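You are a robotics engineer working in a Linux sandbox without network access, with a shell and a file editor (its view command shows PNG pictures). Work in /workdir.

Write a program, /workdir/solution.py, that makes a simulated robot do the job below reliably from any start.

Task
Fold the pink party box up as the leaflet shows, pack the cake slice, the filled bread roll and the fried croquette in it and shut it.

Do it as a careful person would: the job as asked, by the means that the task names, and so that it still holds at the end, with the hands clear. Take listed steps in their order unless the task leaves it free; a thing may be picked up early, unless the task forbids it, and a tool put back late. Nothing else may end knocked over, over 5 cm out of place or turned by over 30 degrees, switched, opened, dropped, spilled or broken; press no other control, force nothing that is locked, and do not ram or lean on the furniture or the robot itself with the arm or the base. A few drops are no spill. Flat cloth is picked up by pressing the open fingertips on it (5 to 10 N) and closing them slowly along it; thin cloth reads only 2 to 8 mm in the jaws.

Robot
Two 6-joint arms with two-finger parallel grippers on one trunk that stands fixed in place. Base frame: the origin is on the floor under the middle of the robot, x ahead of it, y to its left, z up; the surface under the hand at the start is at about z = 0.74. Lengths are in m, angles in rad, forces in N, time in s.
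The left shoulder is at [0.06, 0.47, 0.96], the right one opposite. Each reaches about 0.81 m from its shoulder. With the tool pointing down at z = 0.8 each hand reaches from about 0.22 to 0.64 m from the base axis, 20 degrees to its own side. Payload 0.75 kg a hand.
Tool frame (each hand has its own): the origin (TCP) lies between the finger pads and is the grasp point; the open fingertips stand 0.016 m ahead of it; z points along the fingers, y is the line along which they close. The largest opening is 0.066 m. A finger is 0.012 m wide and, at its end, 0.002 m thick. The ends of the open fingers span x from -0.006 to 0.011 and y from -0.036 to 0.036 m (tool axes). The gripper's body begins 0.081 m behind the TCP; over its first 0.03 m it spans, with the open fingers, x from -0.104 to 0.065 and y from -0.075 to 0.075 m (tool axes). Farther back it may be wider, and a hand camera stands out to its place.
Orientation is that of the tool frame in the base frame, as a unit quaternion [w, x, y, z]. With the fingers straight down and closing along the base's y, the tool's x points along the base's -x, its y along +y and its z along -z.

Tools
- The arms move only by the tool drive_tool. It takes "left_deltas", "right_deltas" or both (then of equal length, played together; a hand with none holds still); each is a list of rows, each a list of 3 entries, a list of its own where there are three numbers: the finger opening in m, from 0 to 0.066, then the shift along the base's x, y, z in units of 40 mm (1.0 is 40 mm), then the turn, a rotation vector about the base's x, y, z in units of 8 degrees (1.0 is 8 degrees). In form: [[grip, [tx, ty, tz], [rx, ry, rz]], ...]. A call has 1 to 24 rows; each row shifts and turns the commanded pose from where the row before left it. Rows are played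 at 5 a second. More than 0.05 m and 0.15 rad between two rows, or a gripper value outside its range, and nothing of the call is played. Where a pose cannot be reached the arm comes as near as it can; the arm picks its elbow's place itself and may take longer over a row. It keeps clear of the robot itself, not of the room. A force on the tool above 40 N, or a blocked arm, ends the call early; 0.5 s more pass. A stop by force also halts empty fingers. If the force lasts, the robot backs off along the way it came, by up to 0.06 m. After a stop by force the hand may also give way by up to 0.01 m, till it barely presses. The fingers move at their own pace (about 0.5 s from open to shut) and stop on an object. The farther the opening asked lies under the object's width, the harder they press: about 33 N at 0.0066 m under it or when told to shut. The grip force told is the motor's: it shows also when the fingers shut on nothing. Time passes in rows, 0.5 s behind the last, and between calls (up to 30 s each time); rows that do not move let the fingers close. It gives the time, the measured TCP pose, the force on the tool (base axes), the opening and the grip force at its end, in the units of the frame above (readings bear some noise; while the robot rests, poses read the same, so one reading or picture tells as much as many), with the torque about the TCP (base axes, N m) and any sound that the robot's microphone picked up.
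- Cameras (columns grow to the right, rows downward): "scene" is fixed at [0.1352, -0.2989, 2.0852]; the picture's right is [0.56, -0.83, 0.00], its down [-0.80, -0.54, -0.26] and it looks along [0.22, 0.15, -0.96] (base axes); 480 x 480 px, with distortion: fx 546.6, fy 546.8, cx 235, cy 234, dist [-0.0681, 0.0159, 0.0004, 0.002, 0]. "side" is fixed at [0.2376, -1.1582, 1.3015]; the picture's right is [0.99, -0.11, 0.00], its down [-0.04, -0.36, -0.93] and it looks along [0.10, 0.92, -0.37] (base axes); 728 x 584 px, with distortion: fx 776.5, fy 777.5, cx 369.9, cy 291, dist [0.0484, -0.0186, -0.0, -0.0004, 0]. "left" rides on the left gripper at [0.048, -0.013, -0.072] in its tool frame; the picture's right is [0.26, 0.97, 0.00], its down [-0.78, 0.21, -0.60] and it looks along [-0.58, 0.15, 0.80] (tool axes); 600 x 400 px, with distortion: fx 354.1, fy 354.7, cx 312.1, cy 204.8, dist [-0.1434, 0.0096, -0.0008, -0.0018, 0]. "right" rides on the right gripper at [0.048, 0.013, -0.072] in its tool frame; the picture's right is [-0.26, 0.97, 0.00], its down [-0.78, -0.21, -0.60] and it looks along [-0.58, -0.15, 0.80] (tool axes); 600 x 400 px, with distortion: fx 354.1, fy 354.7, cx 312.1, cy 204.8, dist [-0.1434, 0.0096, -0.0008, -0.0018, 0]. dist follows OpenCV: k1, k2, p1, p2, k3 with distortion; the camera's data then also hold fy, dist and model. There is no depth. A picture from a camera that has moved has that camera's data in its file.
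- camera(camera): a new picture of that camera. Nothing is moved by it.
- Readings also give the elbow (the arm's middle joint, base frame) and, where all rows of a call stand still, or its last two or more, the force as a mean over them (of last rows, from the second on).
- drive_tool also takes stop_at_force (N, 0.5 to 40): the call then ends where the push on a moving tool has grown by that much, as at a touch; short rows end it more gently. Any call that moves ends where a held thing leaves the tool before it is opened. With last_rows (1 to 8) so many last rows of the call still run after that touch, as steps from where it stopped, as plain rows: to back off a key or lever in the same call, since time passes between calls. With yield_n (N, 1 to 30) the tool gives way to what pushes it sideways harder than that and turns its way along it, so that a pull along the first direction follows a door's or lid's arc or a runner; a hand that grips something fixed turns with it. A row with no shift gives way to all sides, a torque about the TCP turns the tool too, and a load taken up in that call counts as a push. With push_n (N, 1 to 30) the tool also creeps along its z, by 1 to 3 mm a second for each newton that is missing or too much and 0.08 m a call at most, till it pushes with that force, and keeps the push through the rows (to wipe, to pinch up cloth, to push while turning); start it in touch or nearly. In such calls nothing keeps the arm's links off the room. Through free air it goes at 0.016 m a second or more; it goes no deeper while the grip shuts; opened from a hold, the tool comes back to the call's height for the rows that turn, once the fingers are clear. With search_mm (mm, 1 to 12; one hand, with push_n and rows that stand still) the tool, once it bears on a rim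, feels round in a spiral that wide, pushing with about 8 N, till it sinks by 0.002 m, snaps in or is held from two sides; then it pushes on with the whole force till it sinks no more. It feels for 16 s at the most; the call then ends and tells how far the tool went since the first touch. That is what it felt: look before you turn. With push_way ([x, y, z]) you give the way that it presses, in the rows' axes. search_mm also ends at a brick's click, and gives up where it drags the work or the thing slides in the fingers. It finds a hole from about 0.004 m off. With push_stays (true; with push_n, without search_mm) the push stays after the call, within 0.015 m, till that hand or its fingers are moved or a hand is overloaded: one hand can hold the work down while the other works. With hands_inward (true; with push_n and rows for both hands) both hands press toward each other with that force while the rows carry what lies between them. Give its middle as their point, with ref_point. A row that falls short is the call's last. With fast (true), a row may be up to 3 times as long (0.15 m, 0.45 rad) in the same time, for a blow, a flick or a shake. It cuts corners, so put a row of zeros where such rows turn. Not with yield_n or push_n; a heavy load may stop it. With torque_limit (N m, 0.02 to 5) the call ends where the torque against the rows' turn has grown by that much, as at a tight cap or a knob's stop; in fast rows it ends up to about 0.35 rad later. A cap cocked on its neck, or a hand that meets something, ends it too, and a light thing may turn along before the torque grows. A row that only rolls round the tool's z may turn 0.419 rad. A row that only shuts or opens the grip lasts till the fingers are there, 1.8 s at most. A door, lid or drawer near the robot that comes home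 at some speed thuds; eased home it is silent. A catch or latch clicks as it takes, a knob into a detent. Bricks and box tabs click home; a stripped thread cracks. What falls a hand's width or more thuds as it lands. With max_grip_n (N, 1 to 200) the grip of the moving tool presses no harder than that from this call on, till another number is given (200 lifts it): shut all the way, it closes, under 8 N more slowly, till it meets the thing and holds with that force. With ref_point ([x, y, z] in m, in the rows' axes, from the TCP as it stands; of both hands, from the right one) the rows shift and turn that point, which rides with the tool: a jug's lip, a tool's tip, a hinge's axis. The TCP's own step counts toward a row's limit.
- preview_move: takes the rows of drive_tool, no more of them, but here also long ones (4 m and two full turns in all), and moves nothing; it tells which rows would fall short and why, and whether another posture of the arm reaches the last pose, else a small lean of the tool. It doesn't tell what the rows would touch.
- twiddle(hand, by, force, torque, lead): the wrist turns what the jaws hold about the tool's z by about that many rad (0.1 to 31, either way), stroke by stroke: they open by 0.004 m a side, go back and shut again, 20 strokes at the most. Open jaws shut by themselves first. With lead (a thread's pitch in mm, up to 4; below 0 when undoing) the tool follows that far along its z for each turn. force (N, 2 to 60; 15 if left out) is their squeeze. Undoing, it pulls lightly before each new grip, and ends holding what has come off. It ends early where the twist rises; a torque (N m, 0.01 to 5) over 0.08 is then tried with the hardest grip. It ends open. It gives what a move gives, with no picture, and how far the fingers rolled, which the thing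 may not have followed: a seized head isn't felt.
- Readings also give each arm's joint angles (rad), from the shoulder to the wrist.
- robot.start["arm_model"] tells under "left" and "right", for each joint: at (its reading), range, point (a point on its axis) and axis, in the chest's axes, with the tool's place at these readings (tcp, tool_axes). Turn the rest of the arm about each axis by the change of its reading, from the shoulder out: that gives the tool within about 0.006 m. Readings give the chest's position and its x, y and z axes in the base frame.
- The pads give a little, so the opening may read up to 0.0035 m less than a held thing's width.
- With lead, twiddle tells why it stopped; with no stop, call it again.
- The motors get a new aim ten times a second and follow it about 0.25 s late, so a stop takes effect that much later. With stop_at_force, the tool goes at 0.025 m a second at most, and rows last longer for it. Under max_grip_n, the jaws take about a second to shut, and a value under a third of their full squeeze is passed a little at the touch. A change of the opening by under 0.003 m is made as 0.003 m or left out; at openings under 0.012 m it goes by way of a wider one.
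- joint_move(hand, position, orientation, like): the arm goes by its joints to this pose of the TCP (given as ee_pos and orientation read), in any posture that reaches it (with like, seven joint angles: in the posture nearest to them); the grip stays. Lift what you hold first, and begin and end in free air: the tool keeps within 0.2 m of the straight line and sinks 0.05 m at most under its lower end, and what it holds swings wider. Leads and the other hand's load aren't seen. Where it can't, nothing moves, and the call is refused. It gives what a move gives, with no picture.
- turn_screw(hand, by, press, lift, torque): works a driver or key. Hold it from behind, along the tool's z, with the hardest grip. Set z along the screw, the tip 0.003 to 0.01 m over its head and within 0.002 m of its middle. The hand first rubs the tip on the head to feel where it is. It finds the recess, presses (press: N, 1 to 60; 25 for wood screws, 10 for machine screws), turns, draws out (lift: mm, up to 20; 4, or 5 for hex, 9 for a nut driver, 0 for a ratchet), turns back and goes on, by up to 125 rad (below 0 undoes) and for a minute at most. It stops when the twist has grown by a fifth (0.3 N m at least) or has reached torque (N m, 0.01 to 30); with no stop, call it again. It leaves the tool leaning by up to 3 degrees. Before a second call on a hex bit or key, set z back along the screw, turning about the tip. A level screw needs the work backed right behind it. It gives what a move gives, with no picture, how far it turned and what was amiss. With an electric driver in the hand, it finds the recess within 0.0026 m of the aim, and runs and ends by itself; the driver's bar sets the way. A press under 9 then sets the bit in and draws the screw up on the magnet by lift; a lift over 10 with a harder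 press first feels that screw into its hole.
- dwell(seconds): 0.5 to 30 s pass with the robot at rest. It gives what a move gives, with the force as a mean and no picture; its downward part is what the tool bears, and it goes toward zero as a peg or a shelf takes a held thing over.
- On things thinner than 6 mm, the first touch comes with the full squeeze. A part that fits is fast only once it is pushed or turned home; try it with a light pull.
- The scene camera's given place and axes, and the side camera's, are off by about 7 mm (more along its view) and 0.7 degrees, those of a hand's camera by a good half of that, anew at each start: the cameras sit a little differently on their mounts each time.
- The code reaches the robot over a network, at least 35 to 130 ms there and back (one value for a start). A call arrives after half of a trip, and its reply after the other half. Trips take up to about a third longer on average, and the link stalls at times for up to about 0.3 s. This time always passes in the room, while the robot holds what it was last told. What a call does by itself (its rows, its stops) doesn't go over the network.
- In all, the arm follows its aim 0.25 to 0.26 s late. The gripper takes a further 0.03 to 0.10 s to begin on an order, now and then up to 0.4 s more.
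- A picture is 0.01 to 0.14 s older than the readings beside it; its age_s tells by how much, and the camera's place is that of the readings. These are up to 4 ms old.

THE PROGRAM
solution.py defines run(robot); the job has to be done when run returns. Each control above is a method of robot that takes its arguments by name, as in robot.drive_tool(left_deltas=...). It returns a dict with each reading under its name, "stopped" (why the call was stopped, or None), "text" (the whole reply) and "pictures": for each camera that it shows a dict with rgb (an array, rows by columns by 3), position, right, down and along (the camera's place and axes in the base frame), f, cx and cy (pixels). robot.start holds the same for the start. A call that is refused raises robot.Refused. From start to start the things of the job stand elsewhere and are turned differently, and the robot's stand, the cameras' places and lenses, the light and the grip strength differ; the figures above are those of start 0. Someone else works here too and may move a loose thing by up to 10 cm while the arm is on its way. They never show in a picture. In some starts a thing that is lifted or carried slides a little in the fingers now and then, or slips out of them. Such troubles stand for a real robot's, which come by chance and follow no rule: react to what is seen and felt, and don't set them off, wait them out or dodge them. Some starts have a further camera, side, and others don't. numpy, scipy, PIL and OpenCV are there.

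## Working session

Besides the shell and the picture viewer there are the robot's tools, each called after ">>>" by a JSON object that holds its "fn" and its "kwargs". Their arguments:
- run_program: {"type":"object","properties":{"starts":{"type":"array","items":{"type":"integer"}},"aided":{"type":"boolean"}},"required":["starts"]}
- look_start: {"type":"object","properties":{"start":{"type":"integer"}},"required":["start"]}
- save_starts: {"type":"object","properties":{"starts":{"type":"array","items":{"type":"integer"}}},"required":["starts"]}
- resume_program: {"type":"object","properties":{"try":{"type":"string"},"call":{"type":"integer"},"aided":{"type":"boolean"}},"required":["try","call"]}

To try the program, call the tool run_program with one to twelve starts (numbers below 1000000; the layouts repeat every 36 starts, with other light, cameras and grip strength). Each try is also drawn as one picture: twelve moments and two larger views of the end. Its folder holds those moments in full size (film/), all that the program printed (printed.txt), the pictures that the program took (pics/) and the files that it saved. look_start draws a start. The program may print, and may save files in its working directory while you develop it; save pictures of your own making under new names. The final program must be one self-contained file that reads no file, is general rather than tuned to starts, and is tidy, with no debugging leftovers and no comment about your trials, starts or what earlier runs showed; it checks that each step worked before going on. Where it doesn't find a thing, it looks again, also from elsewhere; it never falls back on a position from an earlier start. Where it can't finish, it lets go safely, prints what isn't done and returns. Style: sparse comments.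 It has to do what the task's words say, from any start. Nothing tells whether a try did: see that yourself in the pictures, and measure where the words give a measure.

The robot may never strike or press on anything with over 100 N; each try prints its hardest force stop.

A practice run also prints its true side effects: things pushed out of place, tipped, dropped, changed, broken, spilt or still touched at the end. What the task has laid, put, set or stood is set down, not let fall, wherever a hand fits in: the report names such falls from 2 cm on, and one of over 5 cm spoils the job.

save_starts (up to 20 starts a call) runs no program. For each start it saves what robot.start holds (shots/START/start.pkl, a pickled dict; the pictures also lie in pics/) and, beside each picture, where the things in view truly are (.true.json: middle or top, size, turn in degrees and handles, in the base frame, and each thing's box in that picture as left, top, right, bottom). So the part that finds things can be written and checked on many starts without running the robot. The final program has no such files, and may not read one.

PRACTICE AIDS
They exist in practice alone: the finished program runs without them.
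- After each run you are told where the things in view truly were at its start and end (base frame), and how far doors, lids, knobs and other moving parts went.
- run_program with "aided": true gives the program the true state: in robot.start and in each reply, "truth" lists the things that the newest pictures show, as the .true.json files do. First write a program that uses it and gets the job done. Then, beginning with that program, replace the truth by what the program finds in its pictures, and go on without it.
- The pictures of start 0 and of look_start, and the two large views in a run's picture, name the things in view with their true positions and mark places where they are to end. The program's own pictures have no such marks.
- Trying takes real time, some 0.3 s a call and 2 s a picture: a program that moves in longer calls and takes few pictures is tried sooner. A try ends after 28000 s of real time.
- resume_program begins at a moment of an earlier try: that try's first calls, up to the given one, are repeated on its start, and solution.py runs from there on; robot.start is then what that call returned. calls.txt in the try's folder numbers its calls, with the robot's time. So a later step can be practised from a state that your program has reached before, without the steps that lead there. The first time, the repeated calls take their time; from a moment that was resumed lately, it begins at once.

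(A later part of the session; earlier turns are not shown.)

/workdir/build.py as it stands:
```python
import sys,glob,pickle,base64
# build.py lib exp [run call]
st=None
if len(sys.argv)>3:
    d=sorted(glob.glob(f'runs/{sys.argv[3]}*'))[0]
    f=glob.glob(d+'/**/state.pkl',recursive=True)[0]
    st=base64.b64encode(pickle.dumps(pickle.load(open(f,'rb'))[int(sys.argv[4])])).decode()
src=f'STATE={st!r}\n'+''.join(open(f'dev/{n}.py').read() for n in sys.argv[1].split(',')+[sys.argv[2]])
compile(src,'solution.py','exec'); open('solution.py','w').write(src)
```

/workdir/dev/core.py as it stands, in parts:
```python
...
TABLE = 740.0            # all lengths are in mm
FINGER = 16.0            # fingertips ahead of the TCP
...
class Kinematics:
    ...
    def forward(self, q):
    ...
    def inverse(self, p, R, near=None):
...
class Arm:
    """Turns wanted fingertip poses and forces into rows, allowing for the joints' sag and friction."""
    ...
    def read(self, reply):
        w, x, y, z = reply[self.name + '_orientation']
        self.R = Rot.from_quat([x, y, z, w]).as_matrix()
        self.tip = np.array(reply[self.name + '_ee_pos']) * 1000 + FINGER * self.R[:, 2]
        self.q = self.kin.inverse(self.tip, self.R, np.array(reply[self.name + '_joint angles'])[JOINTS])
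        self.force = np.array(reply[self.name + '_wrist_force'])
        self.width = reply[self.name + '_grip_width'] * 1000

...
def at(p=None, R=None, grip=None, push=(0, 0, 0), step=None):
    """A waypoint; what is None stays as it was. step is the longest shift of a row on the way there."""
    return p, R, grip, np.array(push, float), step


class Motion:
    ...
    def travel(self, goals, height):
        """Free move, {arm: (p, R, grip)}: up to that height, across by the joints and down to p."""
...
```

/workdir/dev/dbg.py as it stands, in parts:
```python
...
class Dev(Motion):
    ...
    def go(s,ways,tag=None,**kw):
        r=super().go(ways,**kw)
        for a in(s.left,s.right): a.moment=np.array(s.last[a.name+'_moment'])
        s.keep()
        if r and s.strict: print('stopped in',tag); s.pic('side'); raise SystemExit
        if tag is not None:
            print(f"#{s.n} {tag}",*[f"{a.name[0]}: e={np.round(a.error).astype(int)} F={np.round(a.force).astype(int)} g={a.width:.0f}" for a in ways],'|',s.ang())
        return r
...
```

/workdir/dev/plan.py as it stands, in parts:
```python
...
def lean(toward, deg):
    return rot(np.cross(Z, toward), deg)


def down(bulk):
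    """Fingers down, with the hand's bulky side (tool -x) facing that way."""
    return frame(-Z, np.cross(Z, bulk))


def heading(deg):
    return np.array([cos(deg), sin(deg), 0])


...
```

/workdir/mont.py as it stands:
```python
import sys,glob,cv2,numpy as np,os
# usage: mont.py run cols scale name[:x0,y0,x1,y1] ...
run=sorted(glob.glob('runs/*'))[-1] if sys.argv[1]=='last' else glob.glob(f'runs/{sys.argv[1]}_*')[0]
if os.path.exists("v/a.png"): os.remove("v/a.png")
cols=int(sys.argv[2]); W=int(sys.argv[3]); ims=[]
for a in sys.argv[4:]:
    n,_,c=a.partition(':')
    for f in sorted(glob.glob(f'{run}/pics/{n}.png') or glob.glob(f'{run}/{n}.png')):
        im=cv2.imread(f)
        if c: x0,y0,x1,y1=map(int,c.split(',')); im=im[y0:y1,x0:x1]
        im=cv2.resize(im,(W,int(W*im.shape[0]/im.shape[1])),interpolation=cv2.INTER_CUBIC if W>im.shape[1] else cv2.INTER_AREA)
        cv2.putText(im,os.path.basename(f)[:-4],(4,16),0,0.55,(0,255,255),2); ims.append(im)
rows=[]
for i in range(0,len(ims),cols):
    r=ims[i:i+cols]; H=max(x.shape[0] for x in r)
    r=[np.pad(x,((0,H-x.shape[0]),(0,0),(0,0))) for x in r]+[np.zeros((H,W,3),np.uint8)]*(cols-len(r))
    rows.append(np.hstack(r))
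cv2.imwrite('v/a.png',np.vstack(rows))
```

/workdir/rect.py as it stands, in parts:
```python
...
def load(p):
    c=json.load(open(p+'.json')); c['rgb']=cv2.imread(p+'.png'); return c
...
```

>>> {"fn": "run_program", "kwargs": {"starts": [0], "aided": true}}

```text
start 0: the program ran to its end; ended at 56 s after 26 calls; force stops 0; side effects: cajita is still touched; picture: runs/021_start0/film.png
truly, at the start (base frame, m): pink party box middle [0.442, 0.023, 0.741], turned 6.0 degrees; cake slice middle [0.299, -0.232, 0.754], turned -64.0 degrees; pink party box inside top [0.442, 0.025, 0.743], turned 6.0 degrees; filled bread roll middle [0.508, -0.228, 0.754], turned -114.0 degrees; fried croquette middle [0.609, -0.286, 0.75], turned 136.0 degrees; pink party box left side middle [0.332, 0.012, 0.741], turned to -0.0 degrees (shut 90.0, open 0.0); pink party box inner wall middle [0.459, -0.136, 0.741], turned to -0.0 degrees (shut 90.0, open 0.0); pink party box left front ear middle [0.342, -0.08, 0.741], turned to -0.0 degrees (shut 90.0, open 0.0); pink party box left back ear middle [0.322, 0.104, 0.741], turned to 0.0 degrees (shut 90.0, open 0.0); pink party box wall top middle [0.455, -0.104, 0.741], turned to -0.0 degrees (shut 90.0, open 0.0); pink party box front wall middle [0.452, -0.072, 0.741], turned to -0.0 degrees (shut 90.0, open 0.0); pink party box back wall middle [0.432, 0.119, 0.741], turned to -0.0 degrees (shut 90.0, open 0.0); pink party box left lid wing middle [0.324, 0.201, 0.741], turned to 0.0 degrees (shut 90.0, open 0.0); pink party box lid middle [0.422, 0.209, 0.741], turned to -0.0 degrees (shut 90.0, open 0.0); pink party box right side middle [0.552, 0.035, 0.741], turned to -0.0 degrees (shut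 90.0, open 0.0); pink party box right front ear middle [0.562, -0.057, 0.741], turned to -0.0 degrees (shut 90.0, open 0.0)
truly, at the end (base frame, m): pink party box middle [0.401, 0.089, 0.741], turned 14.0 degrees; cake slice middle [0.299, -0.232, 0.754], turned -64.0 degrees; pink party box inside top [0.401, 0.091, 0.743], turned 14.0 degrees; filled bread roll middle [0.508, -0.228, 0.754], turned -114.0 degrees; fried croquette middle [0.609, -0.286, 0.75], turned 136.0 degrees; pink party box right side middle [0.491, 0.112, 0.769], turned to 68.9 degrees (shut 90.0, open 0.0); pink party box right back ear middle [0.468, 0.202, 0.768], turned to -1.2 degrees (shut 90.0, open 0.0); pink party box left side middle [0.294, 0.062, 0.744], turned to 4.0 degrees (shut 90.0, open 0.0); pink party box back wall middle [0.378, 0.182, 0.742], turned to 0.0 degrees (shut 90.0, open 0.0); pink party box left back ear middle [0.271, 0.152, 0.744], turned to 0.0 degrees (shut 90.0, open 0.0); pink party box left front ear middle [0.317, -0.028, 0.744], turned to 0.0 degrees (shut 90.0, open 0.0); pink party box right front ear middle [0.514, 0.022, 0.768], turned to -1.2 degrees (shut 90.0, open 0.0); pink party box front wall middle [0.425, -0.004, 0.742], turned to 0.1 degrees (shut 90.0, open 0.0); pink party box right lid wing middle [0.45, 0.297, 0.742], turned to 0.0 degrees (shut 90.0, open 0.0); pink party box lid middle [0.355, 0.27, 0.742], turned to -0.0 degrees (shut 90.0, open 0.0); pink party box wall top middle [0.433, -0.035, 0.742], turned to 0.1 degrees (shut 90.0, open 0.0)
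truly, parts that move: pink party box left side turns from 90 (shut) to 0 (open) degrees: -0 at the start, -0 to 14.5 on the way, 4 at the end; pink party box inner wall turns from 90 (shut) to 0 (open) degrees: -0 at the start, -0 to -0 on the way, -0 at the end; pink party box left front ear turns from 90 (shut) to 0 (open) degrees: -0 at the start, -0 to -0 on the way, 0 at the end; pink party box left back ear turns from 90 (shut) to 0 (open) degrees: 0 at the start, 0 to 0 on the way, 0 at the end; pink party box wall top turns from 90 (shut) to 0 (open) degrees: -0 at the start, -0 to 0.1 on the way, 0.1 at the end; pink party box front wall turns from 90 (shut) to 0 (open) degrees: -0 at the start, -0 to 0.1 on the way, 0.1 at the end; pink party box back wall turns from 90 (shut) to 0 (open) degrees: -0 at the start, -0 to -0 on the way, 0 at the end; pink party box left lid wing turns from 90 (shut) to 0 (open) degrees: 0 at the start, 0 to 0 on the way, 0 at the end
#4 press l: e=[0 0 0] F=[-2  3 13] g=0 r: e=[0 1 0] F=[-10 -10  13] g=0 |  box=442,23,6
#5 drag l: e=[ 3 -5  1] F=[ 2 -1  4] g=0 r: e=[0 2 0] F=[-2 -2  7] g=0 |  box=395,90,12
#6 up l: e=[ 4 -4  1] F=[ 6 -3 -4] g=0 r: e=[3 1 0] F=[ 1  3 -4] g=0 |  box=395,90,12
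plan side left (0, 30, 12, -1) m=25(limit) right (0, 0, 22, 140) m=24(limit) apart=20
#10 press r: e=[0 0 0] F=[-1 -4 24] g=0 |  box=396,91,12
#11 edge l: e=[ 1  0 -1] F=[12  3  8] g=66 |  box=396,91,12
#12 lift l: e=[-1  0 -3] F=[15 -4 -2] g=66 | rs=33 box=396,91,12
#13 drop l: e=[ 1 -2  3] F=[-8  4  3] g=66 | rs=11 box=396,91,12
#14 top l: e=[ 0 -3  1] F=[ 4 -1  6] g=36 | rbe=-2 rfe=-2 rs=136 box=396,91,12
#15 back l: e=[-1  0  1] F=[-1  0 -2] g=36 | rbe=-1 rfe=-1 rs=69 box=396,91,12
plan side right (0, 30, 3, -1) m=19(wrist) left (0, -30, 34, 265) m=13(wrist) apart=28
#20 press l: e=[ 0  0 -1] F=[-1  0 20] g=0 | rbe=-1 rfe=-1 rs=69 box=394,87,12
#21 edge r: e=[3 0 5] F=[-14  -8   2] g=66 | rbe=-1 rfe=-1 rs=69 box=396,87,13
#22 lift r: e=[  1  -8 -16] F=[-8 -3 -6] g=66 | ls=14 rbe=-1 rfe=-1 rs=69 box=401,87,15
#23 drop r: e=[-1  1  1] F=[2 1 5] g=66 | rbe=-1 rfe=-1 rs=69 box=401,87,15
#24 top r: e=[ 6 -6 -5] F=[-6 -8  2] g=36 | ls=4 rbe=-1 rfe=-1 rs=69 box=401,89,14
#25 back r: e=[-2  1 -6] F=[ 5  8 -3] g=36 | ls=4 rbe=-1 rfe=-1 rs=69 box=401,89,14
```

```bash
cd /workdir && python3 - <<'E'
import pickle
exec(open('dev/core.py').read())
np.set_printoptions(precision=1,suppress=True,linewidth=160)
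L=pickle.load(open('runs/021_start0/state.pkl','rb'))
st=pickle.load(open('shots/0/start.pkl','rb'))
a=Arm(st,'right')
for n in range(18,26):
    if n not in L: continue
    d=L[n]['right']; qc=a.kin.inverse(*d['command'],d['q']); p,R,J=a.kin.forward(d['q']); J[:3]/=1000
    M=d['moment']+np.cross(-FINGER*R[:,2]/1000,d['force'])
    print(n,'tip',d['tip'],'q',d['q']/D,'q-aim',(d['q']-d['aim_q'])*1000,'cmd-q',(qc-d['q'])*1000,'slack',d['slack'],'bias',d['bias']*1000,'tau',-J.T@np.r_[d['force'],M])
E
ls runs/021_start0/film; python3 mont.py 021 2 640 '017_side:200,130,620,470' '026_side:200,130,620,470'
```

```text
18 tip [285.2  63.4 757.3] q [ 61.1  44.5  84.3  33.9  30.1 -66.4] q-aim [0. 0. 0. 0. 0. 0.] cmd-q [  6.6 -15.2   4.7   1.2  -6.6  -3.4] slack [-0.2  1.   0.5  1.  -1.  -1. ] bias [-6.5 -9.3 -2.3  3.   3.3 -1.9] tau [ 0.2  1.6  1.1 -0.1  0.2 -0. ]
19 tip [285.1  63.4 756.8] q [ 61.1  44.5  84.3  34.   30.  -66.5] q-aim [ 0.2  0.9  0.2  1.  -1.  -1. ] cmd-q [  6.4 -16.2   4.5   0.2  -5.6  -2.4] slack [-0.2  1.   0.5  1.  -1.  -1. ] bias [-6.5 -9.3 -2.3  3.   3.3 -1.9] tau [ 0.4  1.6  0.9 -0.1  0.1 -0. ]
20 tip [285.   63.2 756.4] q [ 61.1  44.5  84.4  34.1  30.  -66.6] q-aim [ 0.2  1.2  1.3  2.4 -2.2 -2.6] cmd-q [  6.4 -16.5   3.4  -1.2  -4.4  -0.8] slack [-0.2  1.   0.5  1.  -1.  -1. ] bias [-6.5 -9.3 -2.3  3.   3.3 -1.9] tau [-0.2  1.8  1.2 -0.2  0.2 -0. ]
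21 tip [295.1  68.1 749.6] q [ 60.5  46.7  81.6  33.4  30.5 -66.9] q-aim [ -3.5  -8.4  -4.2 -16.4   6.8   4.3] cmd-q [-64.3 -33.9 -11.2  -3.8 -31.5  -1.1] slack [-1.  -1.  -1.  -1.  -1.   0.2] bias [-6.5 -9.3 -2.3  3.   3.3 -1.9] tau [-5.3 -2.  -4.7 -0.4 -3.1 -0.2]
22 tip [302.4  62.4 762.7] q [ 59.6  45.6  79.8  29.   34.9 -62.3] q-aim [ -3.5  25.1   0.4 -25.6   4.2  17.8] cmd-q [-37.2 -60.9 -11.    3.8 -18.8 -10.4] slack [ 1. -1. -1. -1.  1.  1.] bias [-6.5 -9.3 -2.3  3.   3.3 -1.9] tau [-3.5 -4.6 -4.1 -0.1 -1.8 -0.1]
23 tip [283.3  67.  748.3] q [ 61.6  45.9  83.5  34.   29.3 -66.8] q-aim [ 2.8 -1.4 -1.3 -8.8  0.1  1.6] cmd-q [  9.  -14.4  11.9   9.3  -8.1  -5.2] slack [ 1.  1.  1.  1. -1. -1.] bias [-6.5 -9.3 -2.3  3.   3.3 -1.9] tau [ 0.7  3.1  2.  -0.2  0.4  0. ]
24 tip [373.7  78.9 772.6] q [ 54.   53.8  61.5  26.7  44.9 -62.4] q-aim [-10.6   8.5  -2.6 -13.8   1.8   3.6] cmd-q [ -1.4 -21.   -1.9   3.1  -7.   -7.1] slack [-1.  1. -1. -0.  1. -1.] bias [-6.5 -9.3 -2.3  3.   3.3 -1.9] tau [-0.7 -0.6 -2.5  0.  -1.8 -0.1]
25 tip [310.6  73.3 814.3] q [ 59.3  41.8  76.3  26.4  40.3 -59.1] q-aim [  6.4  10.8  -1.1 -10.3  -7.    4.6] cmd-q [  5.4 -50.4  11.7   3.7   3.7   2.8] slack [ 1. -1.  1. -1.  1.  1.] bias [-6.5 -9.3 -2.3  3.   3.3 -1.9] tau [ 0.6 -0.7  1.8 -0.1  1.5 -0. ]
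00_0s.png
01_6s.png
02_16s.png
03_16s.png
04_21s.png
05_29s.png
06_39s.png
07_44s.png
08_50s.png
09_50s.png
10_56s.png
11_56s.pngTraceback (most recent call last):
  File "/workdir/mont.py", line 18, in <module>
    cv2.imwrite('v/a.png',np.vstack(rows))
                          ~~~~~~~~~^^^^^^
    return _nx.concatenate(arrs, 0, dtype=dtype, casting=casting)
           ~~~~~~~~~~~~~~~^^^^^^^^^^^^^^^^^^^^^^^^^^^^^^^^^^^^^^^
ValueError: need at least one array to concatenate
```

View /workdir/v/a.png

```text
The path /workdir/v/a.png does not exist. Please provide a valid path.
```

```bash
cd /workdir && cat > dev/e9.py <<'E'
def job(m):
    Arm.FRICTION=np.zeros(6)
    for r,deg in((300,-20),(420,0),(530,0),(660,28)):
        goals={}
        for a in(m.left,m.right):
            u=heading(-a.side*(45 if r>400 else 20)); p=a.kin.shoulder+u*r; p[2]=TABLE+90
            if r>600: p=a.kin.shoulder+heading(-a.side*62+(25 if a.side<0 else 10)*-1*(1 if a.side<0 else -1)*0)*r; p=a.kin.shoulder+heading(-a.side*36)*r*0.9; p[2]=TABLE+300
            goals[a]=(p,lean(-u,deg)@down(u),0)
        if r>500 and r<600:
            for a in goals: p=a.kin.shoulder+heading(-a.side*45)*r; p[2]=TABLE+110; goals[a]=(p,goals[a][1],0)
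        if r>600: break
        m.travel(goals,150)
        q0={a:a.aim_q.copy() for a in goals}; e={a:[] for a in goals}
        for s in(1,-1,1,-1):
            m.go({a:[at(*a.kin.forward(q0[a]+s*0.04)[:2],step=15)] for a in goals})
            for a in goals: e[a].append((a.aim_q-a.q)*s*1000)
        for a in goals: print(a.name[0],r,np.mean(e[a],0),np.std([e[a][0]+e[a][1],e[a][2]+e[a][3]],0)/2)
E
python3 build.py core,model,dbg,plan,ops e9
```

```text
(no output)
```

>>> {"fn": "run_program", "kwargs": {"starts": [33,46], "aided": true}}

```text
start 33: the program ran to its end; ended at 30 s after 15 calls; force stops 0; side effects: none; picture: runs/022_start33/film.png
truly, at the start (base frame, m): pink party box middle [0.505, 0.196, 0.741], turned -19.0 degrees; cake slice middle [0.299, -0.015, 0.754], turned -105.0 degrees; pink party box inside top [0.506, 0.198, 0.743], turned -19.0 degrees; filled bread roll middle [0.477, -0.049, 0.754], turned 168.0 degrees; fried croquette middle [0.581, -0.17, 0.75], turned -37.0 degrees; pink party box inner wall middle [0.454, 0.044, 0.741], turned to -0.0 degrees (shut 90.0, open 0.0); pink party box wall top middle [0.464, 0.075, 0.741], turned to -0.0 degrees (shut 90.0, open 0.0); pink party box left front ear middle [0.371, 0.144, 0.741], turned to -0.0 degrees (shut 90.0, open 0.0); pink party box front wall middle [0.475, 0.105, 0.741], turned to -0.0 degrees (shut 90.0, open 0.0); pink party box left side middle [0.401, 0.231, 0.741], turned to -0.0 degrees (shut 90.0, open 0.0); pink party box right front ear middle [0.58, 0.073, 0.741], turned to -0.0 degrees (shut 90.0, open 0.0); pink party box left back ear middle [0.43, 0.319, 0.741], turned to 0.0 degrees (shut 90.0, open 0.0)
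truly, at the end (base frame, m): pink party box middle [0.505, 0.196, 0.741], turned -19.0 degrees; cake slice middle [0.299, -0.015, 0.754], turned -105.0 degrees; pink party box inside top [0.506, 0.198, 0.743], turned -19.0 degrees; filled bread roll middle [0.477, -0.049, 0.754], turned 168.0 degrees; fried croquette middle [0.581, -0.17, 0.75], turned -37.0 degrees; pink party box front wall middle [0.475, 0.105, 0.741], turned to -0.0 degrees (shut 90.0, open 0.0); pink party box wall top middle [0.464, 0.075, 0.741], turned to -0.0 degrees (shut 90.0, open 0.0); pink party box inner wall middle [0.454, 0.044, 0.741], turned to -0.0 degrees (shut 90.0, open 0.0); pink party box left front ear middle [0.371, 0.144, 0.741], turned to -0.0 degrees (shut 90.0, open 0.0); pink party box right front ear middle [0.58, 0.073, 0.741], turned to -0.0 degrees (shut 90.0, open 0.0); pink party box left side middle [0.401, 0.231, 0.741], turned to -0.0 degrees (shut 90.0, open 0.0); pink party box right side middle [0.61, 0.16, 0.741], turned to -0.0 degrees (shut 90.0, open 0.0); pink party box back wall middle [0.536, 0.287, 0.741], turned to -0.0 degrees (shut 90.0, open 0.0); pink party box left back ear middle [0.43, 0.319, 0.741], turned to 0.0 degrees (shut 90.0, open 0.0); pink party box right back ear middle [0.64, 0.248, 0.741], turned to 0.0 degrees (shut 90.0, open 0.0); pink party box lid middle [0.565, 0.372, 0.741], turned to -0.0 degrees (shut 90.0, open 0.0)
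truly, parts that move: pink party box inner wall turns from 90 (shut) to 0 (open) degrees: -0 at the start, -0 to -0 on the way, -0 at the end; pink party box wall top turns from 90 (shut) to 0 (open) degrees: -0 at the start, -0 to -0 on the way, -0 at the end; pink party box left front ear turns from 90 (shut) to 0 (open) degrees: -0 at the start, -0 to -0 on the way, -0 at the end; pink party box front wall turns from 90 (shut) to 0 (open) degrees: -0 at the start, -0 to -0 on the way, -0 at the end; pink party box left side turns from 90 (shut) to 0 (open) degrees: -0 at the start, -0 to -0 on the way, -0 at the end; pink party box right front ear turns from 90 (shut) to 0 (open) degrees: -0 at the start, -0 to -0 on the way, -0 at the end; pink party box left back ear turns from 90 (shut) to 0 (open) degrees: 0 at the start, 0 to 0 on the way, 0 at the end; pink party box left lid wing turns from 90 (shut) to 0 (open) degrees: 0 at the start, 0 to 0 on the way, 0 at the end
l 300 [ 5.9  5.4 12.   1.   0.1  7.9] [0.6 3.2 2.9 1.3 0.9 1.3]
r 300 [ 7.8 10.2  9.   0.9  0.9  8. ] [1.4 0.8 1.4 0.1 2.1 0.8]
l 420 [4.2 8.  9.6 1.7 3.1 5.1] [0.1 0.8 0.5 0.4 0.6 0.8]
r 420 [ 5.  12.1  5.6  2.4  3.3  4.1] [0.  0.6 2.  1.9 3.1 0.6]
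l 530 [ 7.2 10.7  9.4  3.1  0.6  0.3] [0.3 0.3 0.2 0.2 1.2 0.6]
r 530 [10.7 13.7  5.8  3.3  2.2  2.3] [0.5 2.4 2.9 0.5 1.9 0.1]

start 46: the program ran to its end; ended at 30 s after 15 calls; force stops 0; side effects: none; picture: runs/022_start46/film.png
truly, at the start (base frame, m): pink party box middle [0.509, 0.27, 0.741], turned -27.0 degrees; cake slice middle [0.323, -0.122, 0.754], turned -94.0 degrees; pink party box inside top [0.51, 0.272, 0.743], turned -27.0 degrees; filled bread roll middle [0.503, -0.162, 0.754], turned -5.0 degrees; fried croquette middle [0.549, -0.072, 0.75], turned 54.0 degrees; pink party box left front ear middle [0.369, 0.237, 0.741], turned to -0.0 degrees (shut 90.0, open 0.0); pink party box inner wall middle [0.438, 0.127, 0.741], turned to -0.0 degrees (shut 90.0, open 0.0); pink party box wall top middle [0.452, 0.156, 0.741], turned to -0.0 degrees (shut 90.0, open 0.0); pink party box front wall middle [0.466, 0.185, 0.741], turned to -0.0 degrees (shut 90.0, open 0.0); pink party box left side middle [0.41, 0.32, 0.741], turned to -0.0 degrees (shut 90.0, open 0.0); pink party box right front ear middle [0.567, 0.138, 0.741], turned to -0.0 degrees (shut 90.0, open 0.0); pink party box left back ear middle [0.452, 0.403, 0.741], turned to 0.0 degrees (shut 90.0, open 0.0); pink party box right side middle [0.608, 0.221, 0.741], turned to -0.0 degrees (shut 90.0, open 0.0); pink party box back wall middle [0.552, 0.356, 0.741], turned to -0.0 degrees (shut 90.0, open 0.0)
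truly, at the end (base frame, m): pink party box middle [0.509, 0.27, 0.741], turned -27.0 degrees; cake slice middle [0.323, -0.122, 0.754], turned -94.0 degrees; pink party box inside top [0.51, 0.272, 0.743], turned -27.0 degrees; filled bread roll middle [0.503, -0.162, 0.754], turned -5.0 degrees; fried croquette middle [0.549, -0.072, 0.75], turned 54.0 degrees; pink party box inner wall middle [0.438, 0.127, 0.741], turned to -0.0 degrees (shut 90.0, open 0.0); pink party box wall top middle [0.452, 0.156, 0.741], turned to -0.0 degrees (shut 90.0, open 0.0); pink party box front wall middle [0.466, 0.185, 0.741], turned to -0.0 degrees (shut 90.0, open 0.0); pink party box right front ear middle [0.567, 0.138, 0.741], turned to -0.0 degrees (shut 90.0, open 0.0); pink party box left front ear middle [0.369, 0.237, 0.741], turned to -0.0 degrees (shut 90.0, open 0.0); pink party box right side middle [0.608, 0.221, 0.741], turned to -0.0 degrees (shut 90.0, open 0.0); pink party box left side middle [0.41, 0.32, 0.741], turned to -0.0 degrees (shut 90.0, open 0.0); pink party box back wall middle [0.552, 0.356, 0.741], turned to -0.0 degrees (shut 90.0, open 0.0); pink party box right back ear middle [0.649, 0.304, 0.741], turned to 0.0 degrees (shut 90.0, open 0.0); pink party box left back ear middle [0.452, 0.403, 0.741], turned to 0.0 degrees (shut 90.0, open 0.0); party box leaflet middle [0.817, 0.106, 0.873], turned -107.0 degrees
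truly, parts that move: pink party box left front ear turns from 90 (shut) to 0 (open) degrees: -0 at the start, -0 to -0 on the way, -0 at the end; pink party box inner wall turns from 90 (shut) to 0 (open) degrees: -0 at the start, -0 to -0 on the way, -0 at the end; pink party box wall top turns from 90 (shut) to 0 (open) degrees: -0 at the start, -0 to -0 on the way, -0 at the end; pink party box front wall turns from 90 (shut) to 0 (open) degrees: -0 at the start, -0 to -0 on the way, -0 at the end; pink party box left side turns from 90 (shut) to 0 (open) degrees: -0 at the start, -0 to -0 on the way, -0 at the end; pink party box right front ear turns from 90 (shut) to 0 (open) degrees: -0 at the start, -0 to -0 on the way, -0 at the end; pink party box left back ear turns from 90 (shut) to 0 (open) degrees: 0 at the start, 0 to 0 on the way, 0 at the end; pink party box right side turns from 90 (shut) to 0 (open) degrees: -0 at the start, -0 to -0 on the way, -0 at the end
l 300 [ 7.9 10.   4.3  3.   4.5  7.1] [0.3 2.2 1.2 0.7 0.5 1.8]
r 300 [4.9 7.4 8.5 2.7 3.4 7.4] [0.  0.4 1.6 0.3 2.2 0.7]
l 420 [5.6 9.5 5.2 0.8 2.6 4.5] [0.4 1.2 1.5 0.8 1.6 0.3]
r 420 [ 4.5  8.7  9.6  0.2 -0.3  5.4] [0.8 0.  1.  0.  2.6 1.7]
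l 530 [12.6 13.6  4.7  3.6  1.3  0.4] [0.8 1.9 0.9 0.7 0.3 1.6]
r 530 [ 9.  11.1 12.   3.7 -1.5  2.5] [0.1 0.2 1.2 0.7 1.2 2.5]
```

```bash
cd /workdir && ls && ls dev runs && wc -l dev/*.py && cat dev/core.py
```

```text
an1.py
build.py
dev
dry.py
hand.py
ident.py
mont.py
pics
r1.py
rect.py
runs
shots
solution.py
start0
v
dev:
core.py
dbg.py
e1.py
e2.py
e3.py
e4.py
e5.py
e6.py
e7.py
e8.py
e9.py
kin.py
model.py
ops.py
plan.py
t.py
x0.py
x1.py
x2.py

runs:
003_start0
004_start0
005_start0
006_start0
007_start0
007_start1
008_start0
008_start1
009_start0
010_start0
011_start0
012_start0
013_start0
014_start0
015_start0
016_start0
017_start0
018_start0
019_start0
020_start0
021_start0
022_start33
022_start46
  212 dev/core.py
   50 dev/dbg.py
   22 dev/e1.py
   19 dev/e2.py
   22 dev/e3.py
   23 dev/e4.py
   20 dev/e5.py
   17 dev/e6.py
   13 dev/e7.py
    6 dev/e8.py
   17 dev/e9.py
   25 dev/kin.py
   40 dev/model.py
   86 dev/ops.py
  111 dev/plan.py
    2 dev/t.py
   70 dev/x0.py
  118 dev/x1.py
  131 dev/x2.py
 1004 total
import numpy as np, cv2
from scipy.spatial.transform import Rotation as Rot
D = np.pi / 180
X, Y, Z = np.eye(3)
TABLE = 740.0            # all lengths are in mm
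FINGER = 16.0            # fingertips ahead of the TCP
OPEN = 66.0


def unit(v):
    v = np.asarray(v, float)
    return v / np.linalg.norm(v)


def rot(axis, deg):
    k = np.cross(np.eye(3), unit(axis))
    return np.eye(3) + np.sin(deg * D) * k + (1 - np.cos(deg * D)) * k @ k


def rotvec(R):
    return Rot.from_matrix(R).as_rotvec()


def turn(v):
    return Rot.from_rotvec(v).as_matrix()


def frame(z, y):
    z = unit(z)
    y = unit(y - z * (y @ z))
    return np.column_stack([np.cross(y, z), y, z])


def sin(deg):
    return np.sin(deg * D)


def cos(deg):
    return np.cos(deg * D)


def wrap(deg):
    return (deg + 180) % 360 - 180


JOINTS = [0, 1, 3, 4, 5, 6]


class Kinematics:
    """Six joints to the point between the fingertips, and back."""

    def __init__(self, model, chest):
        self.at = np.array(model['at'])[JOINTS]
        self.range = np.array(model['range'])[JOINTS]
        self.points = (np.array(model['point'])[JOINTS] + chest) * 1000
        self.axes = np.array([unit(a) for a in np.array(model['axis'])[JOINTS]])
        u, _, v = np.linalg.svd(np.array(model['tool_axes']).T)
        self.R = u @ v
        self.tip = (np.array(model['tcp']) + chest) * 1000 + FINGER * self.R[:, 2]
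        self.shoulder, elbow, wrist = self.points[[1, 2, 4]]
        self.upper, self.fore = np.linalg.norm(elbow - self.shoulder), np.linalg.norm(wrist - elbow)
        self.hand = self.R.T @ (self.tip - wrist)
        self.angles = self.arm_angles(wrist)

    def forward(self, q):
        R, t, A, P = np.eye(3), np.zeros(3), [], []
        for axis, point, Ri in zip(self.axes, self.points, turn(self.axes * (q - self.at)[:, None])):
            A.append(R @ axis)
            P.append(R @ point + t)
            t, R = t + R @ (point - Ri @ point), R @ Ri
        p = R @ self.tip + t
        return p, R @ self.R, np.vstack([np.cross(A, p - np.array(P)).T, np.transpose(A)])

    def reach(self, p, R):
        return np.linalg.norm(p - R @ self.hand - self.shoulder)

    def arm_angles(self, wrist):
        d = wrist - self.shoulder
        a, b, c = self.upper, self.fore, min(np.linalg.norm(d), self.upper + self.fore - 1)
        rise = np.arctan2(d[2], np.hypot(d[0], d[1])) + np.arccos((a * a + c * c - b * b) / (2 * a * c))
        return np.array([np.arctan2(d[1], d[0]) * self.axes[0, 2], -rise, -np.arccos((a * a + b * b - c * c) / (2 * a * b))])

    def inverse(self, p, R, near=None):
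        q = self.at.copy()
        q[:3] += self.arm_angles(p - R @ self.hand) - self.angles
        q[3:] = 0
        _, R0, J = self.forward(q)
        roll, pitch, last = J[3:, 3:].T
        B = frame(roll, pitch)
        a, b, c = Rot.from_matrix(B.T @ R @ R0.T @ B).as_euler('ZYZ')
        options = [np.array([a, b, c]), np.array([a + np.pi, -b, c + np.pi])]
        goal = np.zeros(3) if near is None else near[3:]
        options = [goal + (o * [1, 1, np.sign(roll @ last)] - goal + np.pi) % (2 * np.pi) - np.pi for o in options]
        q[3:] = options[0] if near is None else min(options, key=lambda o: np.abs(o - goal).sum())
        for _ in range(2):
            p1, R1, J = self.forward(q)
            J[:3] /= 1000
            step = J.T @ np.linalg.solve(J @ J.T + 1e-5 * np.eye(6), np.r_[(p - p1) / 1000, rotvec(R @ R1.T)])
            q += np.clip(step, -0.02, 0.02)
        return q


class Arm:
    """Turns wanted fingertip poses and forces into rows, allowing for the joints' sag and friction."""
    FRICTION = np.array([5.3, 11.3, 8.3, 3.5, 2.6, 5.5]) * 1e-3
    SAG = np.array([0, 63, 0, 0, 40, 0]) * 1e-6
    STIFFNESS = np.array([97, 230, 300, 50, 160, 20]) * 1e3

    def __init__(self, start, name):
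        self.name = name
        self.kin = Kinematics(start['arm_model'][name], np.array(start['chest position']))
        self.side = np.sign(self.kin.shoulder[1])
        self.bias, self.slack = np.zeros(6), np.zeros(6)
        self.read(start)
        self.grip = min(OPEN, self.width)
        self.resync()

    def read(self, reply):
        w, x, y, z = reply[self.name + '_orientation']
        self.R = Rot.from_quat([x, y, z, w]).as_matrix()
        self.tip = np.array(reply[self.name + '_ee_pos']) * 1000 + FINGER * self.R[:, 2]
        self.q = self.kin.inverse(self.tip, self.R, np.array(reply[self.name + '_joint angles'])[JOINTS])
        self.force = np.array(reply[self.name + '_wrist_force'])
        self.width = reply[self.name + '_grip_width'] * 1000

    def resync(self):
        self.aim_q, self.loaded_q, self.push = self.q.copy(), self.q.copy(), np.zeros(3)
        self.command = self.kin.forward(self.q + self.SAG * self.kin.forward(self.q)[2][2] - self.bias)[:2]

    def aim(self):
        return self.kin.forward(self.aim_q)[:2]

    def row(self, p, R, grip, push):
        q = self.kin.inverse(p, R, self.aim_q)
        J = self.kin.forward(q)[2]
        loaded = q + push @ J[:3] / self.STIFFNESS
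        self.slack = np.clip(self.slack + (loaded - self.loaded_q) / 0.002, -1, 1)
        self.aim_q, self.loaded_q, self.grip, self.push = q, loaded, grip, push
        p1, R1, _ = self.kin.forward(loaded + self.SAG * J[2] - self.bias + self.FRICTION * self.slack)
        p0, R0 = self.command
        shift, spin = p1 - FINGER * R1[:, 2] - (p0 - FINGER * R0[:, 2]), rotvec(R1 @ R0.T)
        k = max(1, np.linalg.norm(shift) / 49.5, np.linalg.norm(spin) / 0.149)
        R1 = turn(spin / k) @ R0
        self.command = p0 + shift / k + FINGER * (R1 - R0)[:, 2], R1
        return [float(np.clip(grip, 0, OPEN)) / 1000, list(shift / k / 40), list(spin / k / (8 * D))]


def at(p=None, R=None, grip=None, push=(0, 0, 0), step=None):
    """A waypoint; what is None stays as it was. step is the longest shift of a row on the way there."""
    return p, R, grip, np.array(push, float), step


class Motion:
    def __init__(self, robot, start):
        self.robot = robot
        self.left, self.right = Arm(start, 'left'), Arm(start, 'right')

    def go(self, ways, step=30, hold=0, free=False, **options):
        """Play waypoints, {arm: [...]}, in step. After a free move the rest error trims later moves."""
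        count = max(map(len, ways.values()))
        now = {a: (*a.aim(), a.grip, a.push) for a in ways}
        rows = {a: [] for a in ways}
        for i in range(count):
            goal, n = {}, 1
            for a, way in ways.items():
                p, R, grip, push = now[a]
                if i < len(way):
                    new = [old if v is None else v for v, old in zip(way[i], (*now[a], step))]
                    n = max(n, np.linalg.norm(new[0] - p) / new[4], np.linalg.norm(rotvec(new[1] @ R.T)) / (7.5 * D),
                            np.linalg.norm(new[3] - push) / 5)
                goal[a] = tuple(new[:4]) if i < len(way) else now[a]
            n = int(np.ceil(n - 1e-3))
            for a in ways:
                (p, R, grip, push), (p1, R1, grip1, push1) = now[a], goal[a]
                spin = rotvec(R1 @ R.T)
                rows[a] += [a.row(p + (p1 - p) * t, turn(spin * t) @ R, grip + (grip1 - grip) * t, push + (push1 - push) * t)
                            for t in np.arange(1, n + 1) / n]
            now = goal
        for a in ways:
            rows[a] += [[rows[a][-1][0], [0, 0, 0], [0, 0, 0]]] * hold
        for part in np.array_split(np.arange(len(rows[a])), -(-len(rows[a]) // 24)):
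            reply = self.drive(**{a.name + '_deltas': rows[a][part[0]:part[-1] + 1] for a in ways}, **options)
            if reply['stopped']:
                break
        for a in (self.left, self.right):
            a.read(reply)
        for a in ways:
            a.error = a.tip - now[a][0]
            if reply['stopped']:
                a.resync()
            elif free:
                a.bias += 0.8 * (a.q - a.aim_q)
                a.aim_q, a.loaded_q = a.q.copy(), a.q.copy()
        return reply['stopped']

    def drive(self, **arguments):
        return self.robot.drive_tool(**arguments)

    def travel(self, goals, height):
        """Free move, {arm: (p, R, grip)}: up to that height, across by the joints and down to p."""
        ways = {}
        for a, (p, R, grip) in goals.items():
            p0, R0 = a.aim()
            top0, top1 = (np.r_[v[:2], max(v[2], TABLE + height)] for v in (p0, p))
            q0, q1 = a.kin.inverse(top0, R0, a.aim_q), a.kin.inverse(top1, R)
            ways[a] = top0, top1, q0, q1
        n = 1 + int(max(np.abs(q1 - q0).max() for _, _, q0, q1 in ways.values()) / 0.5)
        for a, (top0, top1, q0, q1) in ways.items():
            p, R, grip = goals[a]
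            across = [at(top0 + (top1 - top0) * t, a.kin.forward(q0 + (q1 - q0) * t)[1], grip) for t in np.arange(1, n + 1) / n]
            ways[a] = [at(top0)] + across + [at(p, R, grip, step=25)]
        return self.go(ways, step=40, free=True)
```

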